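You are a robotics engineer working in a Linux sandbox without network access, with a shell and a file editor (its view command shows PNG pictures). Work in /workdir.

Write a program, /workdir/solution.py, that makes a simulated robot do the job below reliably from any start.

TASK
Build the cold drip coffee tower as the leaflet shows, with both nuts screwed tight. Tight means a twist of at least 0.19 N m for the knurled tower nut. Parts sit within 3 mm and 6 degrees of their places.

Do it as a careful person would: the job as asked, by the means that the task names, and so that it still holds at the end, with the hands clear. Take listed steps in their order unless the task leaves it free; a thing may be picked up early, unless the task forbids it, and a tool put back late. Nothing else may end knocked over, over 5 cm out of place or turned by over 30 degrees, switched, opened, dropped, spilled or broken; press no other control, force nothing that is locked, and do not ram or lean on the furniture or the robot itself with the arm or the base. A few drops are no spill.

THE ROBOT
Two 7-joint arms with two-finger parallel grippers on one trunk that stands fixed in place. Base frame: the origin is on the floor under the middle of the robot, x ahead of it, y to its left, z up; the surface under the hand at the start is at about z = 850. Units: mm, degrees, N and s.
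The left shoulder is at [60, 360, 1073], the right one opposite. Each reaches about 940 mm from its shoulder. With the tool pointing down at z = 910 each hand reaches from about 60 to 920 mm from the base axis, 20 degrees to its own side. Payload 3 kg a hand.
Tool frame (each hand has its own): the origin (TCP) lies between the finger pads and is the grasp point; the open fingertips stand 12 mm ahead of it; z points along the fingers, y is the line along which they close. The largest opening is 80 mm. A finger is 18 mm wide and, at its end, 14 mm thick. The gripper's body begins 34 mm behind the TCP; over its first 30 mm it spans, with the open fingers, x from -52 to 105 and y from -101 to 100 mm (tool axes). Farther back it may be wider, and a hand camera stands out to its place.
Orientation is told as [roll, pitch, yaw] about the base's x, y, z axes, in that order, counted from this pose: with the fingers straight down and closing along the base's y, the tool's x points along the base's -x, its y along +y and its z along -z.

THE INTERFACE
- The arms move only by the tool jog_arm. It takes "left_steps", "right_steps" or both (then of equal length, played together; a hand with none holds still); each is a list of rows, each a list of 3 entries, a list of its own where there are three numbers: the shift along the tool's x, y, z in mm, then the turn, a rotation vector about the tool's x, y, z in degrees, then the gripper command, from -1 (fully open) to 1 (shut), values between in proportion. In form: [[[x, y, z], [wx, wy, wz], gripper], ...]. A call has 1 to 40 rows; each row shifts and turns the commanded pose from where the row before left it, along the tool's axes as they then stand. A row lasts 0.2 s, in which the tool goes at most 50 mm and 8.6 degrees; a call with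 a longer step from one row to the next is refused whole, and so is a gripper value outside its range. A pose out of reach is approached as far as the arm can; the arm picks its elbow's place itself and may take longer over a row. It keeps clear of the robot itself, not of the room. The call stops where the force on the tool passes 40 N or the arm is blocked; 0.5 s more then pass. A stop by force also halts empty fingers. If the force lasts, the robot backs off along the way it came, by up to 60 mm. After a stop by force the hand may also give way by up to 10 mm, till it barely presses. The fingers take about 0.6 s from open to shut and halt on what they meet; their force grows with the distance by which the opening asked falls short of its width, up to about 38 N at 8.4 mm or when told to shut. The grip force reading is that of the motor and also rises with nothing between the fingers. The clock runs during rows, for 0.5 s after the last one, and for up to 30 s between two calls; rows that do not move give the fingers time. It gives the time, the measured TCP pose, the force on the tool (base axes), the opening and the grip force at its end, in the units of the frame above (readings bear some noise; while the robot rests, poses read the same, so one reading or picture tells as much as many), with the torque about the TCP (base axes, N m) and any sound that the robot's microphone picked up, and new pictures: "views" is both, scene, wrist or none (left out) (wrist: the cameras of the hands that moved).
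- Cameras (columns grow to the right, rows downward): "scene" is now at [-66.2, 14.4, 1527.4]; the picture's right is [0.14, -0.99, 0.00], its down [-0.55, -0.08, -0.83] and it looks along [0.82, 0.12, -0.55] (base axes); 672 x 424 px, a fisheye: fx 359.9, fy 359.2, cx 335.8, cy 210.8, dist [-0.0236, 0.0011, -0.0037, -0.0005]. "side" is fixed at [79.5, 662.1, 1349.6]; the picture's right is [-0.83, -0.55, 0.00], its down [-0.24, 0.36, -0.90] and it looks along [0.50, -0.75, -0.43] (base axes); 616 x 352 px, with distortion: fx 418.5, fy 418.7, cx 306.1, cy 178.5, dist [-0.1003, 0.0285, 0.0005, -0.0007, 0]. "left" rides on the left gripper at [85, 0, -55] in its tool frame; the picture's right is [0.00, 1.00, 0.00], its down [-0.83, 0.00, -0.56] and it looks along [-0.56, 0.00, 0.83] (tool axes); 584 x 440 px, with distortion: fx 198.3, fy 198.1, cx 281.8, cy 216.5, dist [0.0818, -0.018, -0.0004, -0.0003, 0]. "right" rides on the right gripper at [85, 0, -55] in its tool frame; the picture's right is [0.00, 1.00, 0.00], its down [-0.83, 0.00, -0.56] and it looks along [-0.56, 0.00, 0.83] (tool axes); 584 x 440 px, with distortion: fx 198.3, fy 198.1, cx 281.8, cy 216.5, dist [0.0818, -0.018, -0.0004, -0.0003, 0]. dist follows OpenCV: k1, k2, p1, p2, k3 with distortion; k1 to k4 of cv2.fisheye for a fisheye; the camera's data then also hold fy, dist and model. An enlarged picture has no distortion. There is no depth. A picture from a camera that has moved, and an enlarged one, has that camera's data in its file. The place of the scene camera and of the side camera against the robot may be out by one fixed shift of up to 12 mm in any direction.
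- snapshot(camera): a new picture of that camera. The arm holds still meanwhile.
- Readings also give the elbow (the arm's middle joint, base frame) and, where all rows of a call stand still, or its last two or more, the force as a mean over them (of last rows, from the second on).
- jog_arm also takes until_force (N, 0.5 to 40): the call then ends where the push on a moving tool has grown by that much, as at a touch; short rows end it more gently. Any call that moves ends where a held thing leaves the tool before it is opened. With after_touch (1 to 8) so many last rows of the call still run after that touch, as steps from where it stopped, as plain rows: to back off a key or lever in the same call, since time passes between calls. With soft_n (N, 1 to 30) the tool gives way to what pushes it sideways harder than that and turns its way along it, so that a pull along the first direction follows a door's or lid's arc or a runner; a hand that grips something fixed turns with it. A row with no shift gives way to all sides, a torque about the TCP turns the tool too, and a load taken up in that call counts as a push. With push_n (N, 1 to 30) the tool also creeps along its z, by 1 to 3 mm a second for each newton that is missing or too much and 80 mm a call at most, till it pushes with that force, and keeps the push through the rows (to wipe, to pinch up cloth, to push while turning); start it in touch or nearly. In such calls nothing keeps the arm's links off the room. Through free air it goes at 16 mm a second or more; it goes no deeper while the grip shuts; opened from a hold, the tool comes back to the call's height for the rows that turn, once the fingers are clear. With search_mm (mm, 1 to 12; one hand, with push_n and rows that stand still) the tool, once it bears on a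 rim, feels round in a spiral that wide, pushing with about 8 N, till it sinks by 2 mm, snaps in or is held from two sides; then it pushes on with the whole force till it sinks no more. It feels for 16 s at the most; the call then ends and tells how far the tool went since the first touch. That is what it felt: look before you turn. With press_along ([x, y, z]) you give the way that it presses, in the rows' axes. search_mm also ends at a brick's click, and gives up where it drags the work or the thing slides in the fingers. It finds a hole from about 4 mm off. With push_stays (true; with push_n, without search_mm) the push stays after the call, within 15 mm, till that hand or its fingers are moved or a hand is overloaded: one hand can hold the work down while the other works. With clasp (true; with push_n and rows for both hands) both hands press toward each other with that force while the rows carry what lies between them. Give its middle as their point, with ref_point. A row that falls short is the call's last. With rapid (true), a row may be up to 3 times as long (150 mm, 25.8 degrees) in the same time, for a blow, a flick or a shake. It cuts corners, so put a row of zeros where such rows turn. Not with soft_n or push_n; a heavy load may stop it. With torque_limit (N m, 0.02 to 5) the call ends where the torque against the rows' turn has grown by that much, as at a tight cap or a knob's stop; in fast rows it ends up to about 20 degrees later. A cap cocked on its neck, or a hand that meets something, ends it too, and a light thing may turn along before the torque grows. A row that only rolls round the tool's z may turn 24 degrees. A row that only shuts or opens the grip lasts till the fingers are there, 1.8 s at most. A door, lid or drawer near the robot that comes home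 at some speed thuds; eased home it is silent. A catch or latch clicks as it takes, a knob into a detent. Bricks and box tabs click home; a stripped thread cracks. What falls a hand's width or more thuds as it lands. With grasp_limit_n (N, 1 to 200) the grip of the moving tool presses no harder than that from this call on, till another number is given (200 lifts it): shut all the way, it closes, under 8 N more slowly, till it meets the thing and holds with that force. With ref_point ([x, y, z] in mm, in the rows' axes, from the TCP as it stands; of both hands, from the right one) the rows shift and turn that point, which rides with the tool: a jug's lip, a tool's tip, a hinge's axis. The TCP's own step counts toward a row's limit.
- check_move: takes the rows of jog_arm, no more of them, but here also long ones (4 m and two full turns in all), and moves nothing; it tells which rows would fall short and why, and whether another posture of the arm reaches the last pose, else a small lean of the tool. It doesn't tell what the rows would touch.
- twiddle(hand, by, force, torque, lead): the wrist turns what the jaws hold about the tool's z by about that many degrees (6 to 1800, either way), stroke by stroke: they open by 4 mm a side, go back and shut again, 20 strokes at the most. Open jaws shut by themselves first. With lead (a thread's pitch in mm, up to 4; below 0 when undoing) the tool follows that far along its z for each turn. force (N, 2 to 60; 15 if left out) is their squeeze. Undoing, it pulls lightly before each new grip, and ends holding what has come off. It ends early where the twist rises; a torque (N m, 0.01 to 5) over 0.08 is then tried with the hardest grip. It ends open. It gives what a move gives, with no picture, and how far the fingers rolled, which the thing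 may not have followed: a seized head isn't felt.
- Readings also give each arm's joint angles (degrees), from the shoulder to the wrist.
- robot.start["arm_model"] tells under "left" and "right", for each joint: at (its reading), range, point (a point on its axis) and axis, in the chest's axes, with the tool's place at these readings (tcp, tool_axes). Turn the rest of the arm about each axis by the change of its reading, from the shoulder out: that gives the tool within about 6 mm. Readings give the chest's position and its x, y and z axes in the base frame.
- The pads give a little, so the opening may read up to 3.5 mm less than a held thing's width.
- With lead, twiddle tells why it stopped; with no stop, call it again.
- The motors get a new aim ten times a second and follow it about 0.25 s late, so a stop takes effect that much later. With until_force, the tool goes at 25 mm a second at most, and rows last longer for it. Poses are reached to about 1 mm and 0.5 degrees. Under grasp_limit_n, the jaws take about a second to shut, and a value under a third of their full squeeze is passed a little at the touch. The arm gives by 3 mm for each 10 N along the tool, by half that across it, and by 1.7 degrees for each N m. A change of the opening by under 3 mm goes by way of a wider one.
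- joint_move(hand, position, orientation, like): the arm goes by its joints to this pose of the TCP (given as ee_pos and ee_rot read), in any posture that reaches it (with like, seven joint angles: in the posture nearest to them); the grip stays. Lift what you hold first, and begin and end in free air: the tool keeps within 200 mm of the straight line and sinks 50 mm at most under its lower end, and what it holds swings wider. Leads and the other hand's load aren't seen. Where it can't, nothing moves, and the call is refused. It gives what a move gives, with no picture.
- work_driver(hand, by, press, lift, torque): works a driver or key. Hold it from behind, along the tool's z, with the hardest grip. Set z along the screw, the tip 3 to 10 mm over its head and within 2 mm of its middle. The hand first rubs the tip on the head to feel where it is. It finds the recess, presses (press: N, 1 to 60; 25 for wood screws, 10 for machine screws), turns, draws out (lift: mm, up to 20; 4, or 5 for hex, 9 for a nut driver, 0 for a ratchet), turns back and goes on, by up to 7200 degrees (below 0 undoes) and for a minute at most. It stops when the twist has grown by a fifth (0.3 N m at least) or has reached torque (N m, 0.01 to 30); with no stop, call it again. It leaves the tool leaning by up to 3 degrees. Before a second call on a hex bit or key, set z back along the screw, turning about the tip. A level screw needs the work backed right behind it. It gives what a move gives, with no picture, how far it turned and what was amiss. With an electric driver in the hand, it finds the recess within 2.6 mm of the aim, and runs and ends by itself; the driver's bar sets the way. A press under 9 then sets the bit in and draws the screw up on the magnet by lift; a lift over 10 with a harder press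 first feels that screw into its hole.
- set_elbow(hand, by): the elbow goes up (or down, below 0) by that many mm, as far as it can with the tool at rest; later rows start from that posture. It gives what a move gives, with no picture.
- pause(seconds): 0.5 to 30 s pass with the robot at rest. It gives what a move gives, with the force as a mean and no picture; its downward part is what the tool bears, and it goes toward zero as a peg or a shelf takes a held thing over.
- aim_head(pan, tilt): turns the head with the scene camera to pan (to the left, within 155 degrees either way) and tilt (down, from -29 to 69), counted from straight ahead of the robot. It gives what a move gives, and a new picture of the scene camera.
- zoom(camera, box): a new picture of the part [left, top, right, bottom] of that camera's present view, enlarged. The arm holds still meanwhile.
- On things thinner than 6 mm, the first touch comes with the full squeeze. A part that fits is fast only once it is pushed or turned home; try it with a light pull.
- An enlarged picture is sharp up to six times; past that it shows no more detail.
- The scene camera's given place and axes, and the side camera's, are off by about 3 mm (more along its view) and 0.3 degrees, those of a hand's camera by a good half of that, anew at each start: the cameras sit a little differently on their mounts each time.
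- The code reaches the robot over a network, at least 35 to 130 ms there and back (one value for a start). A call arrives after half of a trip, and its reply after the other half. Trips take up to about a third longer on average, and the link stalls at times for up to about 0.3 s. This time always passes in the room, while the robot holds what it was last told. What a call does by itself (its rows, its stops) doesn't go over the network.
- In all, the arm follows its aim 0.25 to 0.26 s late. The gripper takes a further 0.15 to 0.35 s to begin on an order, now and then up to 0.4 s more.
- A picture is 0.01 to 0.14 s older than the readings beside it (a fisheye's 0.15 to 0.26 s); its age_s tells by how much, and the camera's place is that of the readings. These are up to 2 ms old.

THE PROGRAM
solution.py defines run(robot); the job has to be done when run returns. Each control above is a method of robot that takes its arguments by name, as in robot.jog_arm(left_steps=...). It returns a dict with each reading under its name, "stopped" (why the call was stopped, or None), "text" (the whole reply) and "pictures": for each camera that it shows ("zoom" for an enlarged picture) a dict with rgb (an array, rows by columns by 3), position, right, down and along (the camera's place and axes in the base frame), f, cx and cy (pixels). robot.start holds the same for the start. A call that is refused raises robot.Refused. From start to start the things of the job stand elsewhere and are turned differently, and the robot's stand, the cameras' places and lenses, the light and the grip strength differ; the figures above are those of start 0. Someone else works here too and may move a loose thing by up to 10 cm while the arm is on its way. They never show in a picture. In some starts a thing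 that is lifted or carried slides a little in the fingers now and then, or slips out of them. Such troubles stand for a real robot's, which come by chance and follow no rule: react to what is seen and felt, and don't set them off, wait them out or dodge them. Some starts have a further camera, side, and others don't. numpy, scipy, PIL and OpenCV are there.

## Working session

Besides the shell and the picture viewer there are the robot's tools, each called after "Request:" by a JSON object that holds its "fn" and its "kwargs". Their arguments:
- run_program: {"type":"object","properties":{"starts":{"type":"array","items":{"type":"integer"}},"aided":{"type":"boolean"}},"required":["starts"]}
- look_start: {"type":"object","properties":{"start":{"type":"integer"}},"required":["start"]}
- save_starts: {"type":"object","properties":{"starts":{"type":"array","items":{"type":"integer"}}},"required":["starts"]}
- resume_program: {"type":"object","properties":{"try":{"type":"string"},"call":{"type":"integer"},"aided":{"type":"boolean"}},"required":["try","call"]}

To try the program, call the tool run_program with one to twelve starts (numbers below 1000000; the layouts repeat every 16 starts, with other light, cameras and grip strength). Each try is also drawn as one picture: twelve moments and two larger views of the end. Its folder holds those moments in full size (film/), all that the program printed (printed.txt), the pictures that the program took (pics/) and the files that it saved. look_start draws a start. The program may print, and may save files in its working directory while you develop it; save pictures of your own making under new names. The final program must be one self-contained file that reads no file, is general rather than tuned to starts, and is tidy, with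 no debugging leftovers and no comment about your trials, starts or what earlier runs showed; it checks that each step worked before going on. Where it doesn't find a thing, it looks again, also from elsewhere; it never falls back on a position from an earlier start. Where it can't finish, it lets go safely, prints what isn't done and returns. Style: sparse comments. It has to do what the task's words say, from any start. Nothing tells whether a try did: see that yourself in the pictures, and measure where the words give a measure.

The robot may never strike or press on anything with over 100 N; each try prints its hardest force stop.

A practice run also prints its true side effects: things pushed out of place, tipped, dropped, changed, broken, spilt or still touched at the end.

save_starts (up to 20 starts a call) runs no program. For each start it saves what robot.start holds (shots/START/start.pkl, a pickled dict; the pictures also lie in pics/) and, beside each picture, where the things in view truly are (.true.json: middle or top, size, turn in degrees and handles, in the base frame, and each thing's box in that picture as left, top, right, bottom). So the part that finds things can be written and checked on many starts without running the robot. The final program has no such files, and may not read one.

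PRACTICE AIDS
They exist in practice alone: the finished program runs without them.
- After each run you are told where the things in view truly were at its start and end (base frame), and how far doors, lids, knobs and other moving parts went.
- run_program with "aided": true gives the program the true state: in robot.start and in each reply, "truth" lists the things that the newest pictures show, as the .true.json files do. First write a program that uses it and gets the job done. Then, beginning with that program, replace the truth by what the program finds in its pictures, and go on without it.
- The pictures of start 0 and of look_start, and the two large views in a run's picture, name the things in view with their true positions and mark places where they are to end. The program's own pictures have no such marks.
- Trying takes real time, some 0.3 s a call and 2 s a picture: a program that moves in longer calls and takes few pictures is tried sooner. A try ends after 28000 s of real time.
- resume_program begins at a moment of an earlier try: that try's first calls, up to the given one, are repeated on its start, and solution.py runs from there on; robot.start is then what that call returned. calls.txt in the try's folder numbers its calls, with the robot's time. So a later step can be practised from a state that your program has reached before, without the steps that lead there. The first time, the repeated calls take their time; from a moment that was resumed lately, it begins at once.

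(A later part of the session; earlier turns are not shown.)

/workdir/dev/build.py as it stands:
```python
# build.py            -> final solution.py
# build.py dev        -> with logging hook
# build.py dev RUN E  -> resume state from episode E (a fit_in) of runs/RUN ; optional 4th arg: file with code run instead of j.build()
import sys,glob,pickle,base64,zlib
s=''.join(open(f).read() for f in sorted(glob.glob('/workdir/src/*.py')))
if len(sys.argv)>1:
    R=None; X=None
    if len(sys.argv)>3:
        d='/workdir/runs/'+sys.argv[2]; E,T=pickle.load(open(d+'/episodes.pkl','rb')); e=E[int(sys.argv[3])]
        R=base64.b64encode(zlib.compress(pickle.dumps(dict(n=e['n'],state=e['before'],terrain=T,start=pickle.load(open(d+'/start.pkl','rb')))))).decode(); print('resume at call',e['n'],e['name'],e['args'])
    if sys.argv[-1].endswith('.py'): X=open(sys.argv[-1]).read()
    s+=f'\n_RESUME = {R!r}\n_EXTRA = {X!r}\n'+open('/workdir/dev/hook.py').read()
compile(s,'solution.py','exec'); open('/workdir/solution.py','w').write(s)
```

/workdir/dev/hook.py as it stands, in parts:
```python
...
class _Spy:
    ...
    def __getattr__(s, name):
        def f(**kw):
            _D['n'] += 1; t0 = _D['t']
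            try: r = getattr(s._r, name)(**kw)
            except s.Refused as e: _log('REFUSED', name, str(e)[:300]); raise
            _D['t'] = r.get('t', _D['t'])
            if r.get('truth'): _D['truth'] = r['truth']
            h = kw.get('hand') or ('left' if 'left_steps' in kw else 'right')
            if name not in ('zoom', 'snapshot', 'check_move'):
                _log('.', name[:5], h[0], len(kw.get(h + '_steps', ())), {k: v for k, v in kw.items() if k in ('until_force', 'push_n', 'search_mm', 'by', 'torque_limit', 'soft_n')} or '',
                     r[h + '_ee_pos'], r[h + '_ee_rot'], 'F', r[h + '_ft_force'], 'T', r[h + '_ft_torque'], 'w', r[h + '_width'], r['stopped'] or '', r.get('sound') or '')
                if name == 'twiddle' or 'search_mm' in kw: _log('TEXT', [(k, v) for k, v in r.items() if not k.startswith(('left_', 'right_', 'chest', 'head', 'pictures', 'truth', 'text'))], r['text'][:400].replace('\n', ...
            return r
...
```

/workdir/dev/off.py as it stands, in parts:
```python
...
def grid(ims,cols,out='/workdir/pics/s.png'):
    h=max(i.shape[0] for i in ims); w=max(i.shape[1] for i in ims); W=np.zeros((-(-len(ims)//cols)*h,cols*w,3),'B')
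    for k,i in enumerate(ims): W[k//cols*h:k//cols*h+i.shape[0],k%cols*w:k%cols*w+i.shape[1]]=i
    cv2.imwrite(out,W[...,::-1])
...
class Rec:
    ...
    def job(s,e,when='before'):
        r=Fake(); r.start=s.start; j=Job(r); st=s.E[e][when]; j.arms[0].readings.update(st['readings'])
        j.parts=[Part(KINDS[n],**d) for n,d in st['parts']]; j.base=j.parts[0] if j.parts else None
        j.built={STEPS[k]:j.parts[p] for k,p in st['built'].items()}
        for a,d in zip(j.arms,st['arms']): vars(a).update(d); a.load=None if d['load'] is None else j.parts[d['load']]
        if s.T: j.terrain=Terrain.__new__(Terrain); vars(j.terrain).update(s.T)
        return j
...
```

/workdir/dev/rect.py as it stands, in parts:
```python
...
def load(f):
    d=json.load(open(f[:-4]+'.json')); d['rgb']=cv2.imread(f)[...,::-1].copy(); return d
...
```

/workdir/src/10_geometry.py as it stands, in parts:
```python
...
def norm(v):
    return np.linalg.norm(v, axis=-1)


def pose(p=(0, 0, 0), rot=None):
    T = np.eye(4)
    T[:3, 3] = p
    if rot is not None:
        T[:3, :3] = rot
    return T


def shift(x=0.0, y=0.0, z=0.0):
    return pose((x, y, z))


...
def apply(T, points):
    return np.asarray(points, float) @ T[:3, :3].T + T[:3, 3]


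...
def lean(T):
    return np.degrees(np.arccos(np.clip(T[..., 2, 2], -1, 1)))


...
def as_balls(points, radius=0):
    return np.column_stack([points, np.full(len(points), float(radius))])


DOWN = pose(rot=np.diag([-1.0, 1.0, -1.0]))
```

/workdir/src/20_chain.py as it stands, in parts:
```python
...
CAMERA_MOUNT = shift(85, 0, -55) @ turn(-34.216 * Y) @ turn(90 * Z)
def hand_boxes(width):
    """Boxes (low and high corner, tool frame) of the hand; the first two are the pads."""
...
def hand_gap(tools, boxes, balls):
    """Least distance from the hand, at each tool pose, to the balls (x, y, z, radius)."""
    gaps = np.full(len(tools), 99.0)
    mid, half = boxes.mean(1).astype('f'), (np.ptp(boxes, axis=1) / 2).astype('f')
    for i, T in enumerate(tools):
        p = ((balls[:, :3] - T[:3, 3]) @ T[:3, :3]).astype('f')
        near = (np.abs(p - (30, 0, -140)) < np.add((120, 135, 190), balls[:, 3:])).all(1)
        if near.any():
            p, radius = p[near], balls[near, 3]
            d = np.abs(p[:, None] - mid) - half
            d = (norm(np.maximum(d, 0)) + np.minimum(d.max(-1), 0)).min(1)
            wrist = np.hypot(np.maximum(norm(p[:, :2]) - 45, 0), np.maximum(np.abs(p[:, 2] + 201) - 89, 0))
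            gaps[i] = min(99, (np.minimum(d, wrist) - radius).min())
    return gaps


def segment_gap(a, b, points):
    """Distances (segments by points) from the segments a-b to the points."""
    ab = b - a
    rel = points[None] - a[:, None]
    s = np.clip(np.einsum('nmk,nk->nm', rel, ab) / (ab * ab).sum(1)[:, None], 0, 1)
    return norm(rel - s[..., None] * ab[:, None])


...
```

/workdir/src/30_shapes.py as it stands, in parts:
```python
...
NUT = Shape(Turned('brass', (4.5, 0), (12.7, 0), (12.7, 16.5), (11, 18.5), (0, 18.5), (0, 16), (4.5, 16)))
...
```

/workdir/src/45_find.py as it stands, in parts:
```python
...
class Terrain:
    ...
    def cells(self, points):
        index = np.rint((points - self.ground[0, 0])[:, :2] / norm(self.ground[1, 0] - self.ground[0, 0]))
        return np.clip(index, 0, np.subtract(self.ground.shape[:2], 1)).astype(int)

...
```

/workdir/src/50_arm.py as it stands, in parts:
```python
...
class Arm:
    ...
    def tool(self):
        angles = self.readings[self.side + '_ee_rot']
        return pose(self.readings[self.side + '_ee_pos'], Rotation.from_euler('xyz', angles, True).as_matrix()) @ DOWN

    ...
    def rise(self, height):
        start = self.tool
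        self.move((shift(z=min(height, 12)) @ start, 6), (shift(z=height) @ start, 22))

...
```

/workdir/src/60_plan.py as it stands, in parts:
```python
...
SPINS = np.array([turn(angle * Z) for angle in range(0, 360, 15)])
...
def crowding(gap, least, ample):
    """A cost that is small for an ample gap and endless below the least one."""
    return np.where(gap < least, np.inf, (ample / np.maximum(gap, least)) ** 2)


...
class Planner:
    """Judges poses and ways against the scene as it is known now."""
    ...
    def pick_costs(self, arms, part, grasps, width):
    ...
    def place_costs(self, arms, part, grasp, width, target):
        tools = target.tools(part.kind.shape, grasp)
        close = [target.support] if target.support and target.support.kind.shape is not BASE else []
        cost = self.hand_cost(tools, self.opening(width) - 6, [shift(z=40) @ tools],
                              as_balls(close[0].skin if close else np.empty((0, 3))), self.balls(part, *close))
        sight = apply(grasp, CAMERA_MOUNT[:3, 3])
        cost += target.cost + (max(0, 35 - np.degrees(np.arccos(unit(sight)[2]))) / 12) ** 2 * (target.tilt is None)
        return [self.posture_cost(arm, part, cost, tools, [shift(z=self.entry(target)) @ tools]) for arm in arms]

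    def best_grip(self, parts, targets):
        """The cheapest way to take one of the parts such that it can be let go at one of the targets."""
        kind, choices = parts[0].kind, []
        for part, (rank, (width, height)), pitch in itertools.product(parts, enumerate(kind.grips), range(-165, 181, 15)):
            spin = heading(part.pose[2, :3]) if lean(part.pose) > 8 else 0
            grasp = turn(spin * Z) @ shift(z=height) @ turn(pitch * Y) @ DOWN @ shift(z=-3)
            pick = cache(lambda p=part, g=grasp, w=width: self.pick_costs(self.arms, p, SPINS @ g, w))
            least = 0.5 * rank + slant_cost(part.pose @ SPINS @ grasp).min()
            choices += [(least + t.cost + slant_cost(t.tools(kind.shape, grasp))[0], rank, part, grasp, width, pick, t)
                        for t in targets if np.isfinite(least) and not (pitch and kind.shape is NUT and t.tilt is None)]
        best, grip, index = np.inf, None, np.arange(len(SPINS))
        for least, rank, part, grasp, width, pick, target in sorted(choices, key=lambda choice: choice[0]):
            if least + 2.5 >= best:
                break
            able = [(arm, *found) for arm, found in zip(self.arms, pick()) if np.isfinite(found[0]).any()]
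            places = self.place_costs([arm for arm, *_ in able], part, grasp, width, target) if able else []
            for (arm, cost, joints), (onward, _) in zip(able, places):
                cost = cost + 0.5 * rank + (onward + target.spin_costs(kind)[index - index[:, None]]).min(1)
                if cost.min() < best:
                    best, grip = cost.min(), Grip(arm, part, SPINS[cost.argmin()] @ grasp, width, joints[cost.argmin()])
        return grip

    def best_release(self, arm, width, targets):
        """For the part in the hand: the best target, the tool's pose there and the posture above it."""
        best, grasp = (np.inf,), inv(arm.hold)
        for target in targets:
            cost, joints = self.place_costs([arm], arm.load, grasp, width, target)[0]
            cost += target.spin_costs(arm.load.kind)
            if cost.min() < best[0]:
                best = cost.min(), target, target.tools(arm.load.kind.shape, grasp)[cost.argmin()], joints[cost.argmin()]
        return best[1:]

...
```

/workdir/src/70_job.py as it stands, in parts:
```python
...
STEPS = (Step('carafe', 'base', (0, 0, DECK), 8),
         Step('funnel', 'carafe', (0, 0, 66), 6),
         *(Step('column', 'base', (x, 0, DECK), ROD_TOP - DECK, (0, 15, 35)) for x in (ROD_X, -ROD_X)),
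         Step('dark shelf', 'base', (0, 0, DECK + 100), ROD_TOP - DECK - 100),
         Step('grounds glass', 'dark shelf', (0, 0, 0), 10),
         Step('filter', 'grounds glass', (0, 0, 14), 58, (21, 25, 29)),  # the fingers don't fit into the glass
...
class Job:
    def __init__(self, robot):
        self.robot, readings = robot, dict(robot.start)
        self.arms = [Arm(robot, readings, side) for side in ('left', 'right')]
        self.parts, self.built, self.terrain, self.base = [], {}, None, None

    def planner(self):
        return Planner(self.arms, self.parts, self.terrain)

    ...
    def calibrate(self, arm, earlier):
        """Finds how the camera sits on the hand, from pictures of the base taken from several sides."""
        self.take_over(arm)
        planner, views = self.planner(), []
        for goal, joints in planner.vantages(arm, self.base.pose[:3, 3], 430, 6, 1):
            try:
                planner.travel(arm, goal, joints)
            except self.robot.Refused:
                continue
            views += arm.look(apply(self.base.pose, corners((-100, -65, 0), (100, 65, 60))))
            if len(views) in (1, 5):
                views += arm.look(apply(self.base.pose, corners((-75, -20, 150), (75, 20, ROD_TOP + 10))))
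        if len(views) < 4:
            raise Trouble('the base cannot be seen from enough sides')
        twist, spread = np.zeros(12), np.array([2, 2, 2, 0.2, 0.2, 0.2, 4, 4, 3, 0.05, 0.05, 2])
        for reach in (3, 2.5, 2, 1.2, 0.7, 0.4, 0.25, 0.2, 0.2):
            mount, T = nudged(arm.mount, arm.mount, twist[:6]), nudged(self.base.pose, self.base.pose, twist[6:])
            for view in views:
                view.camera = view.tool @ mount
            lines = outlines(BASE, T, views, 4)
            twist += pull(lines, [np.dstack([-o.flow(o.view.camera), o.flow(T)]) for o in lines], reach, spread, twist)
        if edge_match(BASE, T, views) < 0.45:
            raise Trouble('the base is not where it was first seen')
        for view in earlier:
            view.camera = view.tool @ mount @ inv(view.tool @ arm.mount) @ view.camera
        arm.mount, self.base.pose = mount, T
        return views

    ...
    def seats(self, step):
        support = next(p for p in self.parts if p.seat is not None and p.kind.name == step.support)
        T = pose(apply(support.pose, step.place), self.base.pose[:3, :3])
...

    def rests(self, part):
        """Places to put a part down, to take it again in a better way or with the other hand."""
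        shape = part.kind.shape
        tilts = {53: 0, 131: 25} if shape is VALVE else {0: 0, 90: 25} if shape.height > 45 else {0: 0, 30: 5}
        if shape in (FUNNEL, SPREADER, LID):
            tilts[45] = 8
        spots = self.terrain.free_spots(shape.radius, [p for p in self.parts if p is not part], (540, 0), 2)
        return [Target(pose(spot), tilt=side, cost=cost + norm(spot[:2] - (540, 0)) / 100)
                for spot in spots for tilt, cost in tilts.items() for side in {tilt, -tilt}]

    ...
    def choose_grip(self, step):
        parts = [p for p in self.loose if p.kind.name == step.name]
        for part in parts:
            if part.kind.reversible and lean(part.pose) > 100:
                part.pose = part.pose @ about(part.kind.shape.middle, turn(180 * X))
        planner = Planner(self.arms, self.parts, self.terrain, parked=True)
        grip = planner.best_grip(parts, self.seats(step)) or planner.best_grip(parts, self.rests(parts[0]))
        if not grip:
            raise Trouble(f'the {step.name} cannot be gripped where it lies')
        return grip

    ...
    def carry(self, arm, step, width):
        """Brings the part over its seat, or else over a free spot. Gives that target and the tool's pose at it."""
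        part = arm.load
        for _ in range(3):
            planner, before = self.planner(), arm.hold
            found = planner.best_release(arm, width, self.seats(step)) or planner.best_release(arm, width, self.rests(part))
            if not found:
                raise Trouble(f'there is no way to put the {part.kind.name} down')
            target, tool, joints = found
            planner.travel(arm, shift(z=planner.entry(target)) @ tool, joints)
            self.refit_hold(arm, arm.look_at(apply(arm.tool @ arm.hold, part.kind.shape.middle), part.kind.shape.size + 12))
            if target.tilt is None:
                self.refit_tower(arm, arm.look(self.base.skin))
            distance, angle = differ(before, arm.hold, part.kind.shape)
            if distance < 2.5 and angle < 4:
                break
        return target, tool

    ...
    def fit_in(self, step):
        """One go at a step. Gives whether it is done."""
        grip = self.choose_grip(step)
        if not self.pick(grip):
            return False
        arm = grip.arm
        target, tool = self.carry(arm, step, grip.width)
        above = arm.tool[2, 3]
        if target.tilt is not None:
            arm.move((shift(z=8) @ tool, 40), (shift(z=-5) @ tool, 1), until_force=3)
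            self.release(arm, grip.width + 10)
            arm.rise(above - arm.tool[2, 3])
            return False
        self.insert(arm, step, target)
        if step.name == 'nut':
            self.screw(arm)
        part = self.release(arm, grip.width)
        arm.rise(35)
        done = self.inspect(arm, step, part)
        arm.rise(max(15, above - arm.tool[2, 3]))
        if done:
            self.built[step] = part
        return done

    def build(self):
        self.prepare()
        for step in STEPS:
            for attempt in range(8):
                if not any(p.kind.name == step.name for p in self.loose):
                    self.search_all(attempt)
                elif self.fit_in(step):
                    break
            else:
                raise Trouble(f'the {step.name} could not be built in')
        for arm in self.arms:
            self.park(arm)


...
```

View /workdir/runs/010_start0/film.png

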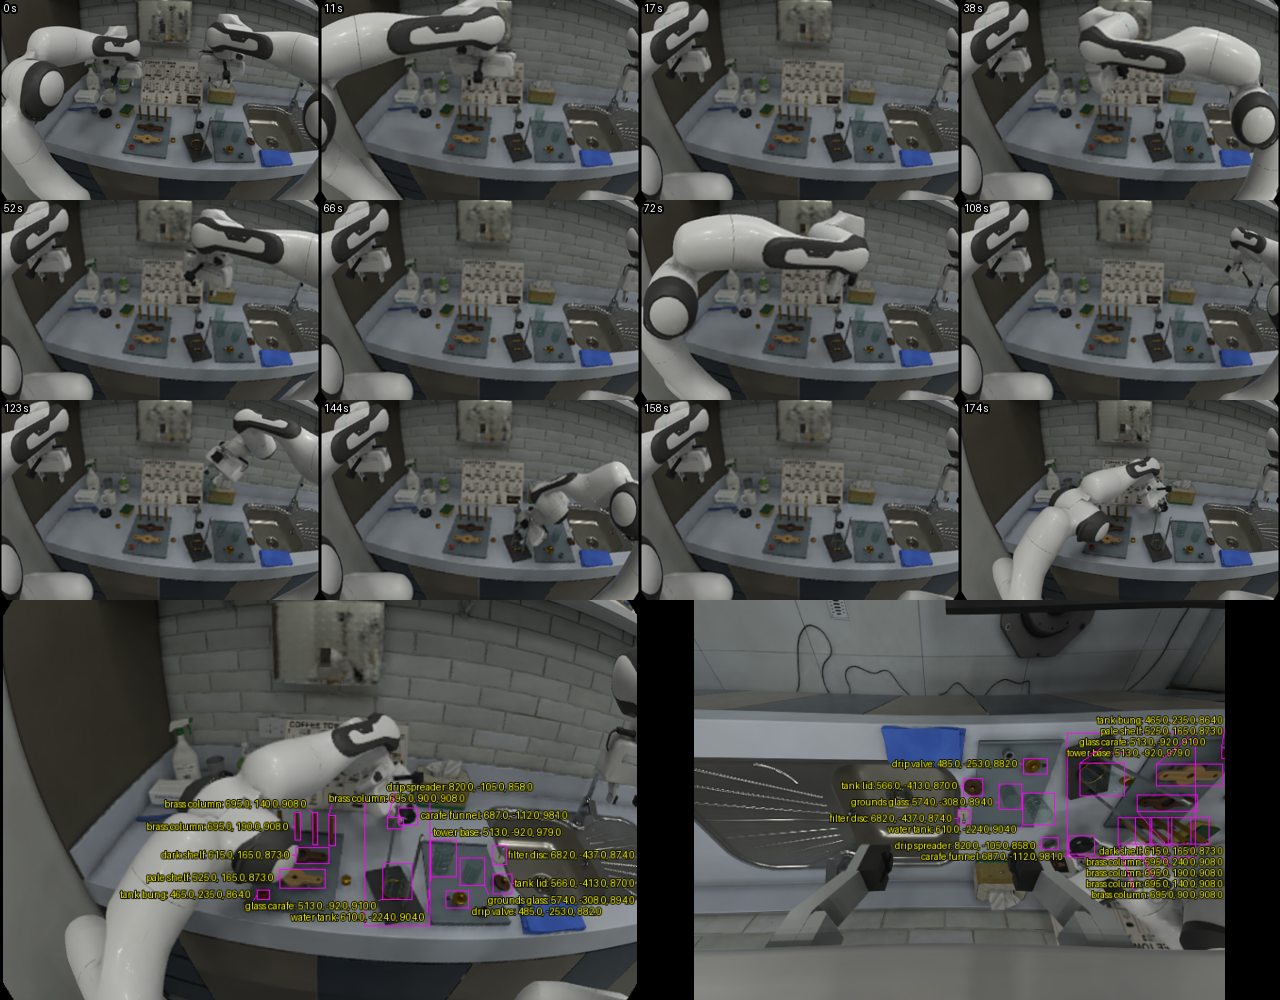

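```bash
cd /workdir; python3 - <<'E'
exec(open('/workdir/dev/ed.py').read())
sub('10',"    return np.linalg.norm(v, axis=-1)\n","    return np.sqrt(np.einsum('...i,...i', v, v))\n")
sub('20',("    gaps = np.full(len(tools), 99.0)","def segment_gap"),'''    gaps = np.full(len(tools), 99.0)
    mid, half = (a.T[..., None].astype('f') for a in (boxes.mean(1), np.ptp(boxes, axis=1) / 2))
    centres, radii = np.ascontiguousarray(balls.T[:3], 'f'), balls[:, 3].astype('f')
    for i, T in enumerate(np.float32(tools)):
        p = T[:3, :3].T @ (centres - T[:3, 3:])
        near = (np.abs(p - np.float32([[30], [0], [-140]])) - radii < [[120], [135], [190]]).all(0)
        if near.any():
            p = np.ascontiguousarray(p[:, near])
            squares = (np.maximum(np.abs(p[:, None] - mid) - half, 0) ** 2).sum(0).min(0)
            wrist = np.maximum(np.hypot(*p[:2]) - 45, 0) ** 2 + np.maximum(np.abs(p[2] + 201) - 89, 0) ** 2
            gaps[i] = min(99, (np.sqrt(np.minimum(squares, wrist)) - radii[near]).min())
    return gaps


''')
E
cat > /tmp/x.py <<'E'
exec(open('/workdir/dev/off.py').read())
R=Rec('010*'); j=R.job(19); st=STEPS[1]; pl=Planner(j.arms,j.parts,j.terrain,True); p=j.parts[2]
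t=time.time(); j.choose_grip(st); print(time.time()-t)
g=shift(z=19.2)@DOWN
for c,q in pl.pick_costs(j.arms,p,SPINS@g,58.8): print(c)
for c,q in pl.place_costs(j.arms,p,g,58.8,j.seats(st)[0]): print(c)
tools=p.pose@SPINS@g; b=hand_boxes(73.8)
for balls in (as_balls(p.skin),j.terrain.relief,pl.balls(p),j.terrain.clutter): print(hand_gap(tools,b,balls))
G=j.terrain; im=np.dstack([np.where(G.other>0,80+G.other,0),G.heights*12,G.bare*70]).astype('B')
for p in j.parts: im[tuple(G.cells(p.skin).T)]=255
grid([cv2.resize(im[::-1,::-1],None,fx=2,fy=2,interpolation=0)],1)
E
python3 /tmp/x.py
```

```text
1.2250127792358398
[inf inf inf inf inf inf inf inf inf inf inf inf inf inf inf inf inf inf inf inf inf inf inf inf]
[inf inf inf inf inf inf inf inf inf inf inf inf inf inf inf inf inf inf inf inf inf inf inf inf]
[ inf 9.26 2.85 5.6   inf  inf  inf  inf  inf 2.33 2.31 8.98  inf 8.39 2.2  2.08  inf  inf  inf  inf  inf 2.11 2.23 8.47]
[  inf 12.29  5.51  5.43   inf   inf   inf   inf   inf  5.23  5.3  12.04   inf 11.61  5.6   6.14   inf   inf   inf   inf   inf  5.78  5.73 11.85]
[7.5  7.61 7.5  7.61 7.5  7.61 7.5  7.61 7.5  7.61 7.5  7.61 7.5  7.61 7.5  7.61 7.5  7.61 7.5  7.61 7.5  7.61 7.5  7.61]
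[18.42 17.85 20.82 27.08 32.18 43.07 57.41 47.98 36.46 27.25 20.92 17.87 18.42 17.85 20.82 27.08 32.18 43.07 57.41 47.98 36.46 27.25 20.92 17.87]
[22.63 41.32 17.32  0.    0.    5.54 18.36 19.79 14.12  2.96  4.17  6.21 26.92 46.85 44.76 27.65 13.21 14.91 18.36 19.79 14.12  2.96  4.17  4.93]
[99. 99. 99. 99. 99. 99. 99. 99. 99. 99. 99. 99. 99. 99. 99. 99. 99. 99. 99. 99. 99. 99. 99. 99.]
```

View /workdir/pics/s.png

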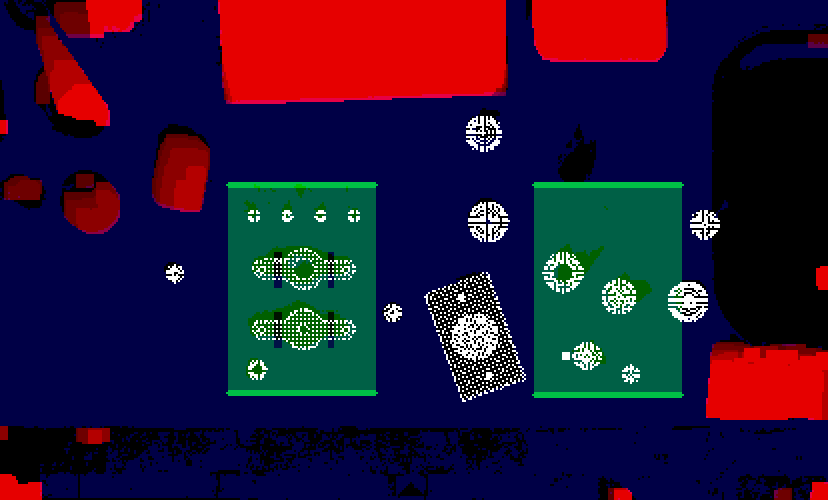

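```bash
cd /workdir; python3 - <<'E'
exec(open('/workdir/dev/ed.py').read())
sub('70',"        self.parts, self.built, self.terrain, self.base = [], {}, None, None\n","        self.parts, self.built, self.terrain, self.base = [], {}, None, None\n        self.detours = 0\n",
"cost=cost + norm(spot[:2] - (540, 0)) / 100)","cost=cost + 7 + 15 * self.detours + norm(spot[:2] - (540, 0)) / 100)",
"planner.best_grip(parts, self.seats(step)) or planner.best_grip(parts, self.rests(parts[0]))","planner.best_grip(parts, self.seats(step) + self.rests(parts[0]))",
"planner.best_release(arm, width, self.seats(step)) or planner.best_release(arm, width, self.rests(part))","planner.best_release(arm, width, self.seats(step) + self.rests(part))",
"            arm.rise(above - arm.tool[2, 3])\n","            arm.rise(above - arm.tool[2, 3])\n            self.detours += 1\n",
"            for attempt in range(8):\n","            self.detours = 0\n            for attempt in range(8):\n",
"            except self.robot.Refused:\n                continue","            except Trouble:\n                continue")
sub('60',"        for target in targets:\n            cost, joints = self.place_costs","        for target in targets:\n            if target.cost > best[0]:\n                continue\n            cost, joints = self.place_costs",
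"        sight = apply(grasp, CAMERA_MOUNT[:3, 3])\n","        if part.kind.shape is NUT and target.tilt is None:\n            cost += crowding(lean(tools), 173, 0)\n        sight = apply(grasp, CAMERA_MOUNT[:3, 3])\n",
"for t in targets if np.isfinite(least) and not (pitch and kind.shape is NUT and t.tilt is None)]","for t in targets if np.isfinite(least)]")
E
python3 dev/build.py dev 010_start0 18
```

```text
resume at call 101 fit_in [('step', 1, 'funnel')]
```

```bash
cd /workdir; sed -n '1,4p;70,76p;98,104p' runs/010_start0/calls.txt | cut -c1-150
```

```text
1 2.2 s jog_arm
2 3.7 s jog_arm
3 5.7 s joint_move
4 7.7 s joint_move
70 77.3 s joint_move
71 77.4 s zoom
72 80.2 s joint_move
73 107.7 s joint_move
74 109.8 s joint_move
75 110.0 s zoom
76 113.1 s jog_arm
98 147.1 s zoom
99 147.3 s zoom
100 150.6 s jog_arm
101 158.0 s joint_move
102 160.1 s joint_move
103 162.1 s joint_move
104 163.7 s joint_move
```

```bash
cd /workdir; sed -i "s/except s.Refused as e: _log/except s.Refused as e: _D['n'] -= 1; _log/" dev/hook.py; python3 - <<'E'
import pickle
f='/workdir/runs/010_start0/episodes.pkl'; E,T=pickle.load(open(f,'rb')); E[18]['n']=100; pickle.dump((E,T),open(f,'wb'))
E
python3 dev/build.py dev 010_start0 18
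```

```text
resume at call 100 fit_in [('step', 1, 'funnel')]
```

Request:
{"fn": "resume_program", "kwargs": {"try": "010_start0", "call": 100, "aided": true}}

```text
start 0: the program ran to its end; ended at 446 s after 316 calls; force stops 0; side effects: none; picture: runs/011_start0/film.png
truly, at the start (base frame, mm): tower base middle [513.0, -92.0, 979.0], turned 20.0 degrees; glass carafe middle [765.0, -240.0, 886.0], turned 10.0 degrees; carafe funnel middle [687.0, -112.0, 858.0], turned -34.0 degrees; brass column middle [695.0, 240.0, 908.0], turned -90.0 degrees; brass column middle [695.0, 190.0, 908.0], turned -90.0 degrees; brass column middle [695.0, 140.0, 908.0], turned -90.0 degrees; brass column middle [695.0, 90.0, 908.0], turned -90.0 degrees; dark shelf middle [615.0, 165.0, 873.0], turned -90.0 degrees; pale shelf middle [525.0, 165.0, 873.0], turned -90.0 degrees; grounds glass middle [574.0, -308.0, 894.0], turned -14.0 degrees; filter disc middle [682.0, -437.0, 874.0], turned -88.0 degrees; drip spreader middle [820.0, -105.0, 858.0], turned -83.0 degrees; drip valve middle [485.0, -253.0, 882.0], turned -180.0 degrees; tank bung middle [465.0, 235.0, 864.0], turned 109.0 degrees; water tank middle [610.0, -224.0, 904.0], turned -45.0 degrees; tank lid middle [566.0, -413.0, 870.0], turned -123.0 degrees
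truly, at the end (base frame, mm): tower base middle [513.0, -92.0, 979.0], turned 20.0 degrees; glass carafe middle [513.0, -92.0, 910.0], turned 14.0 degrees; carafe funnel middle [687.0, -112.0, 858.0], turned -34.0 degrees; brass column middle [695.0, 240.0, 908.0], turned -90.0 degrees; brass column middle [695.0, 190.0, 908.0], turned -90.0 degrees; brass column middle [695.0, 140.0, 908.0], turned -90.0 degrees; brass column middle [695.0, 90.0, 908.0], turned -90.0 degrees; dark shelf middle [615.0, 165.0, 873.0], turned -90.0 degrees; pale shelf middle [525.0, 165.0, 873.0], turned -90.0 degrees; grounds glass middle [574.0, -308.0, 894.0], turned -14.0 degrees; filter disc middle [682.0, -437.0, 874.0], turned -88.0 degrees; drip spreader middle [820.0, -105.0, 858.0], turned -83.0 degrees; drip valve middle [485.0, -253.0, 882.0], turned -180.0 degrees; tank bung middle [465.0, 235.0, 864.0], turned 109.0 degrees; water tank middle [610.0, -224.0, 904.0], turned -45.0 degrees; tank lid middle [566.0, -413.0, 870.0], turned -123.0 degrees
EXC Trouble('the carafe could not be built in')
built 1 calls 416 t 445 pics 252 cpu 143 real 469 mem ['458', '145']
```

```bash
cd /workdir; python3 - <<'E'
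exec(open('/workdir/dev/ed.py').read())
sub('70',"        for step in STEPS:\n","        for step in STEPS[len(self.built):]:\n")
E
cat > dev/lg <<'E'
#!/bin/bash
# lg RUN [from_call to_call] : with range shows moves as well
f=$(ls -d /workdir/runs/$1 /workdir/runs/$1_* 2>/dev/null| head -1)/log.txt
if [ -n "$2" ]; then awk -v a=$2 -v b=$3 '$1>=a && $1<=b' $f | grep -v -E " view |> refit|> observe"; else grep -E "> fit_in|< (choose|observe|refit|inspect|search)|!|REFUSED|TEXT|Error" $f; fi | sed -E 's/ +/ /g; s/\[ /[/g; s/ \]/]/g; s/,//g; s/until_force/uf/; s/ [0-9.]+s (None )?/ /; s/TRUE-EST/TE/' | cut -c1-${W:-175}
E
chmod +x dev/lg; rm -rf runs/011_start0/{pics,views*}; python3 dev/build.py dev 010_start0 18
```

```text
resume at call 100 fit_in [('step', 1, 'funnel')]
```

Request:
{"fn": "resume_program", "kwargs": {"try": "010_start0", "call": 100, "aided": true}}

```text
start 0: the program ran to its end; ended at 425 s after 163 calls; force stops 0; side effects: drip shelf low is still touched; picture: runs/012_start0/film.png
truly, at the start (base frame, mm): tower base middle [513.0, -92.0, 979.0], turned 20.0 degrees; glass carafe middle [765.0, -240.0, 886.0], turned 10.0 degrees; carafe funnel middle [687.0, -112.0, 858.0], turned -34.0 degrees; brass column middle [695.0, 240.0, 908.0], turned -90.0 degrees; brass column middle [695.0, 190.0, 908.0], turned -90.0 degrees; brass column middle [695.0, 140.0, 908.0], turned -90.0 degrees; brass column middle [695.0, 90.0, 908.0], turned -90.0 degrees; dark shelf middle [615.0, 165.0, 873.0], turned -90.0 degrees; pale shelf middle [525.0, 165.0, 873.0], turned -90.0 degrees; grounds glass middle [574.0, -308.0, 894.0], turned -14.0 degrees; filter disc middle [682.0, -437.0, 874.0], turned -88.0 degrees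; drip spreader middle [820.0, -105.0, 858.0], turned -83.0 degrees; drip valve middle [485.0, -253.0, 882.0], turned -180.0 degrees; tank bung middle [465.0, 235.0, 864.0], turned 109.0 degrees; water tank middle [610.0, -224.0, 904.0], turned -45.0 degrees; tank lid middle [566.0, -413.0, 870.0], turned -123.0 degrees
truly, at the end (base frame, mm): tower base middle [513.0, -91.0, 979.0], turned 20.0 degrees; glass carafe middle [513.0, -90.0, 910.0], turned 14.0 degrees; carafe funnel middle [513.0, -90.0, 947.0], turned 107.0 degrees; brass column middle [695.0, 240.0, 908.0], turned -90.0 degrees; brass column middle [695.0, 190.0, 908.0], turned -90.0 degrees; brass column middle [454.0, -113.0, 924.0], turned -69.0 degrees; brass column middle [570.0, -70.0, 924.0], turned -40.0 degrees; dark shelf middle [512.0, -91.0, 1001.0], turned -160.0 degrees; pale shelf middle [525.0, 165.0, 873.0], turned -90.0 degrees; grounds glass middle [574.0, -308.0, 894.0], turned -14.0 degrees; filter disc middle [682.0, -437.0, 874.0], turned -88.0 degrees; drip spreader middle [820.0, -105.0, 858.0], turned -83.0 degrees; drip valve middle [485.0, -253.0, 882.0], turned -180.0 degrees; tank bung middle [465.0, 235.0, 864.0], turned 109.0 degrees; water tank middle [610.0, -224.0, 904.0], turned -45.0 degrees; tank lid middle [566.0, -413.0, 870.0], turned -123.0 degrees
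EXC Trouble('the dark shelf does not go onto its seat')
built 4 calls 263 t 425 pics 44 cpu 22 real 362 mem ['147', '122']
```

```bash
cd /workdir; dev/lg 012 100 150; echo ...; dev/lg 012 205 245;  wc -l runs/012*/calls.txt
```

```text
 100 0.0 > fit_in E0 ('step' 1 'funnel')
 100 0.0 > choose_grip E1 ('step' 1 'funnel')
 100 0.0 < choose_grip right part [685.7 -112.2 851.7] lean 0.1 yaw -0.2 grasp [-0. -0.8 19.1] lean 165.0 yaw -90.0 tool [685.7 -112.9 870.8] lean 165.0 yaw -90.2 q [-39. 53. 
 100 0.0 > pick E2 
 101 154.2 . joint r 0 [583.6 -134.7 1259.2] [18.2 -11.8 95.7] F [-0.5 0.4 -0.2] T [-0.01 -0.03 -0.02] w 67.5 
 102 156.3 . joint r 0 [686.4 -134.4 948.1] [0.0 -14.7 89.9] F [-0.7 0.6 0.6] T [0.0 0.01 0.01] w 67.5 
 103 156.3 fit funnel 1.11
 103 156.3 < observe True d[1.45 0.08 -0.76] r[-0.04 -0.09 0.05] [687.1 -112.1 850.9] lean 0.1 yaw -0.1 TE [-0.1 0.1 -0.9] tilt 0 yaw -34.0
 104 159.6 . jog_a r 12 {'uf': 4} [686.8 -121.0 905.8] [0.1 -15.3 89.9] F [-0.7 0.2 0.9] T [-0.01 0.0 0.0] w 73.4 
 105 159.6 fit funnel 1.04
 105 159.6 < observe True d[-0.01 0.01 0.17] r[-0.02 0.04 0.15] [687.1 -112.1 851.1] lean 0.1 yaw 0.0 TE [-0.1 0.1 -1.1] tilt 0 yaw -34.0
 106 162.5 . jog_a r 10 {'uf': 4} [686.9 -112.2 869.5] [0.1 -14.8 89.9] F [1.0 0.9 0.3] T [0.03 -0.04 0.01] w 73.4 
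 107 164.2 . jog_a r 1 [686.9 -112.3 869.3] [0.1 -14.8 89.9] F [1.3 0.2 0.3] T [0.0 0.0 -0.02] w 58.0 
 108 166.6 . jog_a r 9 [687.7 -113.9 993.6] [0.1 -14.7 89.9] F [-0.9 0.1 -0.2] T [-0.04 0.0 -0.03] w 58.0 
 108 166.6 < pick True
 108 166.6 > carry E5 right ('step' 1 'funnel') 
 109 169.3 . joint r 0 [502.4 -79.1 1258.6] [-0.5 -7.0 165.3] F [-0.8 -0.8 -0.6] T [0.01 -0.01 0.0] w 58.0 
 110 171.4 . joint r 0 [332.9 -109.2 1309.3] [-0.3 -14.9 -120.3] F [-0.2 0.3 -0.2] T [0.03 0.0 -0.02] w 58.0 
 111 173.0 . joint r 0 [427.5 -37.7 1168.0] [-3.0 -13.4 -120.9] F [0.5 0.7 0.4] T [0.01 0.01 0.01] w 58.0 
 112 174.7 . joint r 0 [464.5 12.8 989.4] [0.0 -15.0 -120.1] F [-0.8 -0.2 0.2] T [0.0 0.0 -0.03] w 58.0 
 113 174.7 < refit_hold d[-0.16 -0.16 0.32] r[0.11 -0.33 -0.01] TE [-0.1 0.5 -0.9] tilt 0 yaw 116.0
 113 174.7 < carry 
 114 182.4 . jog_a r 17 {'uf': 3} [465.6 14.0 869.6] [0.0 -15.0 -120.2] F [-0.8 -0.6 0.0] T [0.01 -0.02 -0.01] w 58.0 stopped in row 15 (right hand): the force on the tool cha
 115 183.6 . jog_a r 1 [465.6 14.0 869.7] [0.0 -15.0 -120.2] F [0.1 -0.3 0.4] T [0.02 -0.03 0.01] w 77.7 
 116 185.9 . jog_a r 8 [465.1 13.3 990.1] [0.0 -14.8 -120.1] F [0.1 0.8 -0.5] T [-0.02 0.04 0.02] w 77.7 
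 116 185.9 < fit_in False
 116 185.9 > fit_in E7 ('step' 1 'funnel')
 116 185.9 > choose_grip E8 ('step' 1 'funnel')
 116 185.9 < choose_grip left part [465.2 13.6 851.1] lean 0.5 yaw 149.9 grasp [0. 0. 19.2] lean 180.0 yaw -75.0 tool [465.3 13.7 870.3] lean 179.5 yaw 74.9 q [40. 7. 0. 129. 
 116 185.9 > pick E9 
 117 188.2 . joint r 0 [427.3 -36.1 1165.1] [-3.2 -13.2 -120.8] F [0.9 0.2 0.2] T [-0.02 0.03 0.01] w 77.7 
 118 189.9 . joint r 0 [333.1 -108.7 1308.5] [0.2 -14.4 -120.2] F [0.6 0.2 0.3] T [0.02 -0.01 0.03] w 77.7 
 119 192.1 . joint r 0 [465.3 -145.9 1184.8] [25.0 -20.2 176.8] F [-0.3 -0.2 0.1] T [0.02 -0.01 0.02] w 77.7 
 120 194.4 . joint r 0 [523.5 -290.8 1258.5] [25.4 14.6 119.9] F [-0.3 0.0 -0.6] T [0.01 -0.04 0.02] w 77.7 
 121 196.2 . joint r 0 [464.6 -406.6 1258.6] [2.7 19.1 55.6] F [-0.3 1.1 0.5] T [0.0 -0.03 -0.02] w 77.7 
 122 197.9 . joint r 0 [360.2 -480.2 1319.9] [0.0 -0.1 -0.3] F [-0.8 0.6 0.5] T [0.01 0.0 -0.02] w 77.7 
 123 199.1 . joint r 0 [360.5 -479.9 1290.1] [0.0 0.0 0.0] F [0.2 0.7 0.7] T [0.01 0.01 0.01] w 77.7 
 124 200.9 . joint l 0 [521.9 281.8 1140.7] [-0.3 0.2 -52.7] F [0.8 -0.9 0.2] T [-0.03 0.01 -0.02] w 80.1 
 125 202.5 . joint l 0 [465.5 13.9 950.2] [-0.3 -0.1 -105.1] F [0.2 -0.6 -0.6] T [0.0 0.02 -0.02] w 80.1 
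 126 202.5 fit funnel 1.00
 126 202.5 < observe True d[0.52 0.6 0.69] r[0.3 -0.36 -0.09] [465.7 14.2 851.8] lean 0.1 yaw 149.8 TE [0.3 -0.2 -1.8] tilt 0 yaw 116.0
 127 205.8 . jog_a l 12 {'uf': 4} [465.9 14.5 907.1] [0.1 -0.4 -105.1] F [0.1 -0.3 0.2] T [-0.01 0.04 0.03] w 73.9 
 128 205.8 fit funnel 1.02
 128 205.8 < observe True d[-0.05 -0.17 -0.19] r[0.04 0.03 0.04] [465.7 14. 851.6] lean 0.0 yaw 149.8 TE [0.3 -0. -1.6] tilt 0 yaw 116.0
 129 208.6 . jog_a l 10 {'uf': 4} [465.4 14.5 870.8] [-0.2 0.1 -105.1] F [-0.4 0.7 -0.8] T [0.01 0.02 0.02] w 73.9 
 130 210.4 . jog_a l 1 [465.7 14.5 870.7] [-0.2 0.1 -105.1] F [0.4 1.1 0.2] T [0.0 0.01 0.02] w 57.0 
 131 212.9 . jog_a l 9 [465.2 14.1 995.9] [-0.2 0.1 -105.1] F [0.0 0.7 -0.2] T [-0.01 0.03 0.03] w 57.0 
 131 212.9 < pick True
 131 212.9 > carry E12 left ('step' 1 'funnel') 
 132 214.7 . joint l 0 [396.4 72.0 1258.6] [-0.2 0.0 -105.0] F [-0.8 -0.3 -0.2] T [0.0 0.0 0.02] w 57.0 
 133 217.3 . joint l 0 [513.1 -91.1 1156.1] [0.1 0.2 -115.1] F [0.8 0.4 -0.1] T [0.0 -0.01 0.02] w 57.0 
 134 217.3 < refit_hold d[-0.53 -0. 0.21] r[-0.02 -0.01 0.] TE [0.3 -0. -1.8] tilt 0 yaw 106.0
 135 217.3 < refit_tower d[-0.16 0.55 0.26] r[-0. -0. -0.21] [513. -91.7 851.7] lean 0.0 yaw 19.4
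 135 217.3 < carry 
 135 217.3 > insert E15 left ('step' 1 'funnel') 
 136 226.3 . jog_a l 6 {'uf': 5} [513.2 -91.9 973.3] [0.1 0.2 -115.1] F [-0.1 -0.6 -1.0] T [0.0 0.01 0.02] w 57.0 
 137 227.1 . jog_a l 1 [512.7 -90.5 975.8] [0.1 0.2 -115.1] F [0.1 -0.8 -1.4] T [-0.01 0.02 -0.01] w 57.0 
 139 227.1 < refit_hold d[-0.05 -0.04 0.08] r[-0.03 -0.17 0.] TE [0.7 0.4 -1.4] tilt 0 yaw 106.0
 139 227.1 < refit_tower d[-0.46 -0.24 0.01] r[-0. 0.03 -0.02] [512.6 -91.9 851.7] lean 0.0 yaw 19.4
 140 228.8 . jog_a l 3 [512.9 -90.8 970.0] [-0.3 -0.1 -115.1] F [-0.2 -0.7 -0.7] T [-0.02 -0.02 0.03] w 57.0 
 141 229.6 . jog_a l 1 [513.2 -90.4 969.7] [-0.2 0.6 -115.1] F [-0.1 0.7 -0.7] T [0.03 0.02 0.03] w 57.0 
 142 230.4 . jog_a l 1 [513.6 -91.2 969.6] [0.1 0.2 -115.1] F [0.5 0.4 0.0] T [0.01 -0.02 -0.03] w 57.0 
 143 231.2 . jog_a l 1 [512.5 -91.5 969.6] [0.1 0.2 -115.1] F [-0.1 -1.2 -0.8] T [-0.01 0.02 -0.01] w 57.0 
 144 234.1 . jog_a l 11 {'uf': 5} [513.0 -90.2 959.7] [-0.2 0.5 -115.1] F [-1.2 -0.3 1.7] T [-0.05 0.03 0.03] w 57.0 
 144 234.1 < insert 
 145 235.3 . jog_a l 1 [512.8 -90.0 958.1] [-0.2 0.5 -115.1] F [-0.2 0.6 -1.0] T [0.02 0.0 -0.01] w 68.1 
 146 236.9 . jog_a l 5 [513.0 -89.3 993.9] [-0.2 0.5 -115.1] F [0.2 -0.5 -0.8] T [0.02 0.03 -0.03] w 68.1 
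 146 236.9 > inspect E18 left ('step' 1 'funnel') ('part' 2 'funnel')
 148 236.9 < refit_tower d[-0.17 0.01 0.28] r[-0.03 0.01 0.19] [512.4 -91.9 852.] lean 0.0 yaw 19.6
 148 236.9 < inspect True [0.5 1. 88.8] lean 0.0 yaw 0.0 TE [0.5 -0.2 -1.7] tilt 0 yaw 106.0
 149 239.9 . jog_a l 10 [513.2 -88.1 1156.4] [-0.2 0.5 -115.1] F [-0.3 0.4 0.3] T [0.03 0.02 0.02] w 68.1 
 149 239.9 < fit_in True
 149 239.9 > fit_in E20 ('step' 2 'column')
 149 239.9 > choose_grip E21 ('step' 2 'column')
 149 239.9 < choose_grip right part [694.4 89.6 859.6] lean 0.0 yaw 0.0 grasp [0.7 -2.5 90.5] lean 120.0 yaw -75.0 tool [695.1 87. 950.1] lean 120.0 yaw -75.0 q [8. 44. 15. 77
 149 239.9 > pick E22 
 150 251.2 . joint l 0 [537.3 262.5 1258.7] [0.3 0.1 -57.4] F [-0.4 -0.7 0.8] T [-0.02 -0.03 0.01] w 68.1 
...
 206 339.9 < refit_hold d[0.25 -0.43 -0.84] r[0.23 0.34 -0.1] TE [-1.2 0.7 -1.8] tilt 0 yaw -70.0
 206 339.9 < refit_tower d[-0.15 -0.06 -0.01] r[0. -0. 0.] [513. -92.2 850.8] lean 0.1 yaw 19.8
 207 341.8 . jog_a r 3 [454.4 -116.0 1205.9] [-0.4 -60.3 125.2] F [-0.2 -0.1 -0.5] T [-0.01 0.0 0.02] w 14.5 
 208 342.6 . jog_a r 1 [456.5 -114.8 1204.6] [-0.4 -60.3 125.2] F [0.1 0.6 -1.9] T [0.02 0.01 0.02] w 14.5 
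 209 343.4 . jog_a r 1 [455.4 -115.5 1206.0] [0.6 -60.6 124.4] F [-0.2 -0.3 -1.2] T [0.0 0.0 0.0] w 14.5 
 210 344.4 . jog_a r 1 [455.6 -115.1 1206.1] [-0.3 -60.4 125.1] F [-0.5 0.0 -1.0] T [0.0 -0.03 0.0] w 14.5 
 211 357.1 . jog_a r 21 {'uf': 5} [456.2 -115.2 970.0] [-0.4 -60.3 125.2] F [-0.1 0.0 -0.8] T [-0.02 -0.02 0.02] w 14.5 stopped in row 21 (right hand): the force on the tool c
 211 357.1 < insert 
 212 358.3 . jog_a r 1 [456.3 -115.2 970.0] [0.5 -60.5 124.4] F [0.5 -0.8 0.3] T [0.02 -0.02 -0.06] w 23.5 
 213 359.9 . jog_a r 5 [455.9 -114.3 1003.9] [0.6 -60.5 124.3] F [0.4 0.0 -0.6] T [-0.04 0.02 0.02] w 23.5 
 213 359.9 > inspect E46 right ('step' 3 'column') ('part' 9 'column')
 215 359.9 < refit_tower d[0.32 -0.06 -0.32] r[-0.03 0.02 -0.25] [513.3 -92.3 850.5] lean 0.1 yaw 19.6
 215 359.9 < inspect True [-62.4 -0.8 23.3] lean 0.0 yaw 0.0 TE [-0.8 0.8 0.2] tilt 0 yaw -70.0
 216 363.6 . jog_a r 13 [454.1 -115.8 1232.9] [0.5 -60.3 124.3] F [-0.6 -0.4 0.6] T [-0.02 -0.01 -0.02] w 23.5 
 216 363.6 < fit_in True
 216 363.6 > fit_in E48 ('step' 4 'dark shelf')
 216 363.6 > choose_grip E49 ('step' 4 'dark shelf')
 216 363.6 < choose_grip left part [614.4 164.3 868.8] lean 0.5 yaw 89.9 grasp [0. 0. 10.] lean 180.0 yaw 150.0 tool [614.5 164.4 878.8] lean 179.5 yaw -120.1 q [19. 14. 0. 11
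 216 363.6 > pick E50 
 217 367.1 . joint r 0 [360.0 -480.0 1290.1] [0.0 0.1 -0.2] F [0.0 -0.1 0.0] T [-0.01 0.02 0.01] w 23.5 
 218 371.1 . joint l 0 [615.4 164.7 958.6] [0.4 0.3 60.0] F [-0.3 0.1 0.3] T [-0.01 -0.01 0.02] w 68.1 
 219 371.1 fit dark shelf 1.07
 219 371.1 < observe True d[0.75 0.64 -0.47] r[0.37 -0.37 0.07] [615.1 165. 868.4] lean 0.2 yaw 89.9 TE [-0.1 0. -0.4] tilt 0 yaw -90.0
 220 374.3 . jog_a l 12 {'uf': 4} [615.6 164.5 914.0] [0.0 0.0 60.0] F [-0.2 -0.5 0.2] T [0.01 0.01 0.0] w 74.8 
 221 374.3 fit dark shelf 1.06
 221 374.3 < observe True d[0.04 -0.08 0.26] r[-0.14 0.3 -0.04] [615.2 164.9 868.6] lean 0.4 yaw 89.9 TE [-0.2 0.1 -0.6] tilt 0 yaw -90.0
 222 377.1 . jog_a l 10 {'uf': 4} [615.1 165.3 879.0] [0.3 0.2 59.6] F [0.1 -1.0 0.7] T [0.0 0.01 -0.04] w 74.8 
 223 378.8 . jog_a l 1 [615.1 165.3 879.0] [0.3 0.2 59.6] F [0.4 -0.7 0.4] T [0.05 0.01 0.01] w 58.6 
 224 381.1 . jog_a l 8 [613.9 164.8 988.2] [0.3 0.2 59.6] F [-0.2 -0.4 -0.4] T [-0.01 -0.05 -0.03] w 58.6 
 224 381.1 < pick True
 224 381.1 > carry E53 left ('step' 4 'dark shelf') 
 225 382.7 . joint l 0 [587.3 28.2 1168.9] [0.1 0.0 24.7] F [1.2 0.1 0.3] T [0.0 0.02 0.03] w 58.6 
 226 384.0 . joint l 0 [513.4 -92.2 1146.8] [-0.3 -0.1 -10.6] F [0.3 0.0 -1.2] T [0.01 -0.01 0.0] w 58.6 
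 227 384.0 < refit_hold d[-0.18 -0.19 -0.25] r[-0.09 -0.03 -0.23] TE [-0.3 0.4 -0.7] tilt 0 yaw -160.0
 228 384.0 < refit_tower d[-0.8 0.22 0.34] r[0.07 0. -0.09] [512.5 -92.1 850.9] lean 0.0 yaw 19.5
 228 384.0 < carry 
 228 384.0 > insert E56 left ('step' 4 'dark shelf') 
 229 385.8 . jog_a l 2 {'uf': 5} [512.4 -92.3 1127.2] [0.2 0.1 -11.0] F [0.1 -0.3 -0.8] T [0.01 0.01 0.0] w 58.6 
 230 386.6 . jog_a l 1 [513.0 -91.8 1126.3] [-0.2 0.0 -11.1] F [-0.3 -0.2 0.1] T [-0.04 -0.02 -0.02] w 58.6 
 232 386.6 < refit_hold d[-0.09 -0.11 0.04] r[-0.13 -0.13 -0.07] TE [0.1 0.1 -0.1] tilt 0 yaw -161.0
 232 386.6 < refit_tower d[-0.43 0.33 0.14] r[0.02 0.02 -0.15] [512.1 -91.8 851.] lean 0.0 yaw 19.3
 233 388.0 . jog_a l 2 [511.8 -90.8 1121.4] [-0.4 0.3 -11.4] F [0.5 0.0 -0.6] T [0.0 -0.02 -0.01] w 58.6 
 234 389.0 . jog_a l 1 [512.7 -91.7 1120.7] [0.1 0.4 -11.4] F [-0.8 -1.1 -0.4] T [0.02 -0.03 0.0] w 58.6 
 235 389.8 . jog_a l 1 [511.7 -90.7 1121.6] [-0.4 0.2 -10.9] F [0.5 0.6 -1.1] T [0.03 0.01 0.0] w 58.6 
 236 390.6 . jog_a l 1 [511.7 -92.0 1121.5] [-0.2 -0.2 -11.4] F [-0.2 0.3 0.1] T [-0.01 -0.02 -0.03] w 58.6 
 237 394.2 . jog_a l 19 {'uf': 5} [512.9 -91.7 1098.5] [-0.3 0.2 -11.4] F [1.6 -1.5 -0.2] T [-0.04 -0.01 -0.04] w 58.6 stopped in row 10 (left hand): the force on the tool cha
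 238 395.4 . jog_a l 3 [512.7 -89.8 1125.3] [0.1 0.4 -11.4] F [-0.7 -0.2 -0.4] T [0.0 0.01 0.0] w 58.6 
 239 396.3 . jog_a l 1 [511.9 -92.2 1127.2] [-0.3 0.2 -11.4] F [-0.1 0.2 0.2] T [0.01 -0.01 0.0] w 58.6 
 241 396.3 < refit_hold d[0.4 -0.22 -0.08] r[-0.01 6.66 -0.2] TE [0.1 0.8 -1.1] tilt 7 yaw -161.0
 241 396.3 < refit_tower d[0.19 -0.06 0.33] r[0.03 -0.02 0.15] [512.3 -91.8 851.3] lean 0.1 yaw 19.5
 242 397.7 . jog_a l 2 [511.0 -91.5 1121.4] [-0.2 -6.7 -11.0] F [0.1 -0.3 -1.1] T [-0.01 0.0 -0.04] w 58.6 
 243 398.5 . jog_a l 1 [511.2 -91.2 1121.1] [-0.4 -6.2 -11.5] F [0.0 -0.7 -0.5] T [0.0 -0.02 0.01] w 58.6 
 244 399.4 . jog_a l 1 [512.2 -90.9 1122.1] [-0.2 -6.7 -11.5] F [-0.2 -0.1 0.0] T [0.01 -0.03 0.03] w 58.6 
 245 400.2 . jog_a l 1 [511.3 -91.6 1120.8] [0.3 -6.5 -11.0] F [-0.2 -0.2 0.3] T [0.02 -0.01 0.02] w 58.6 
263 runs/012_start0/calls.txt
```

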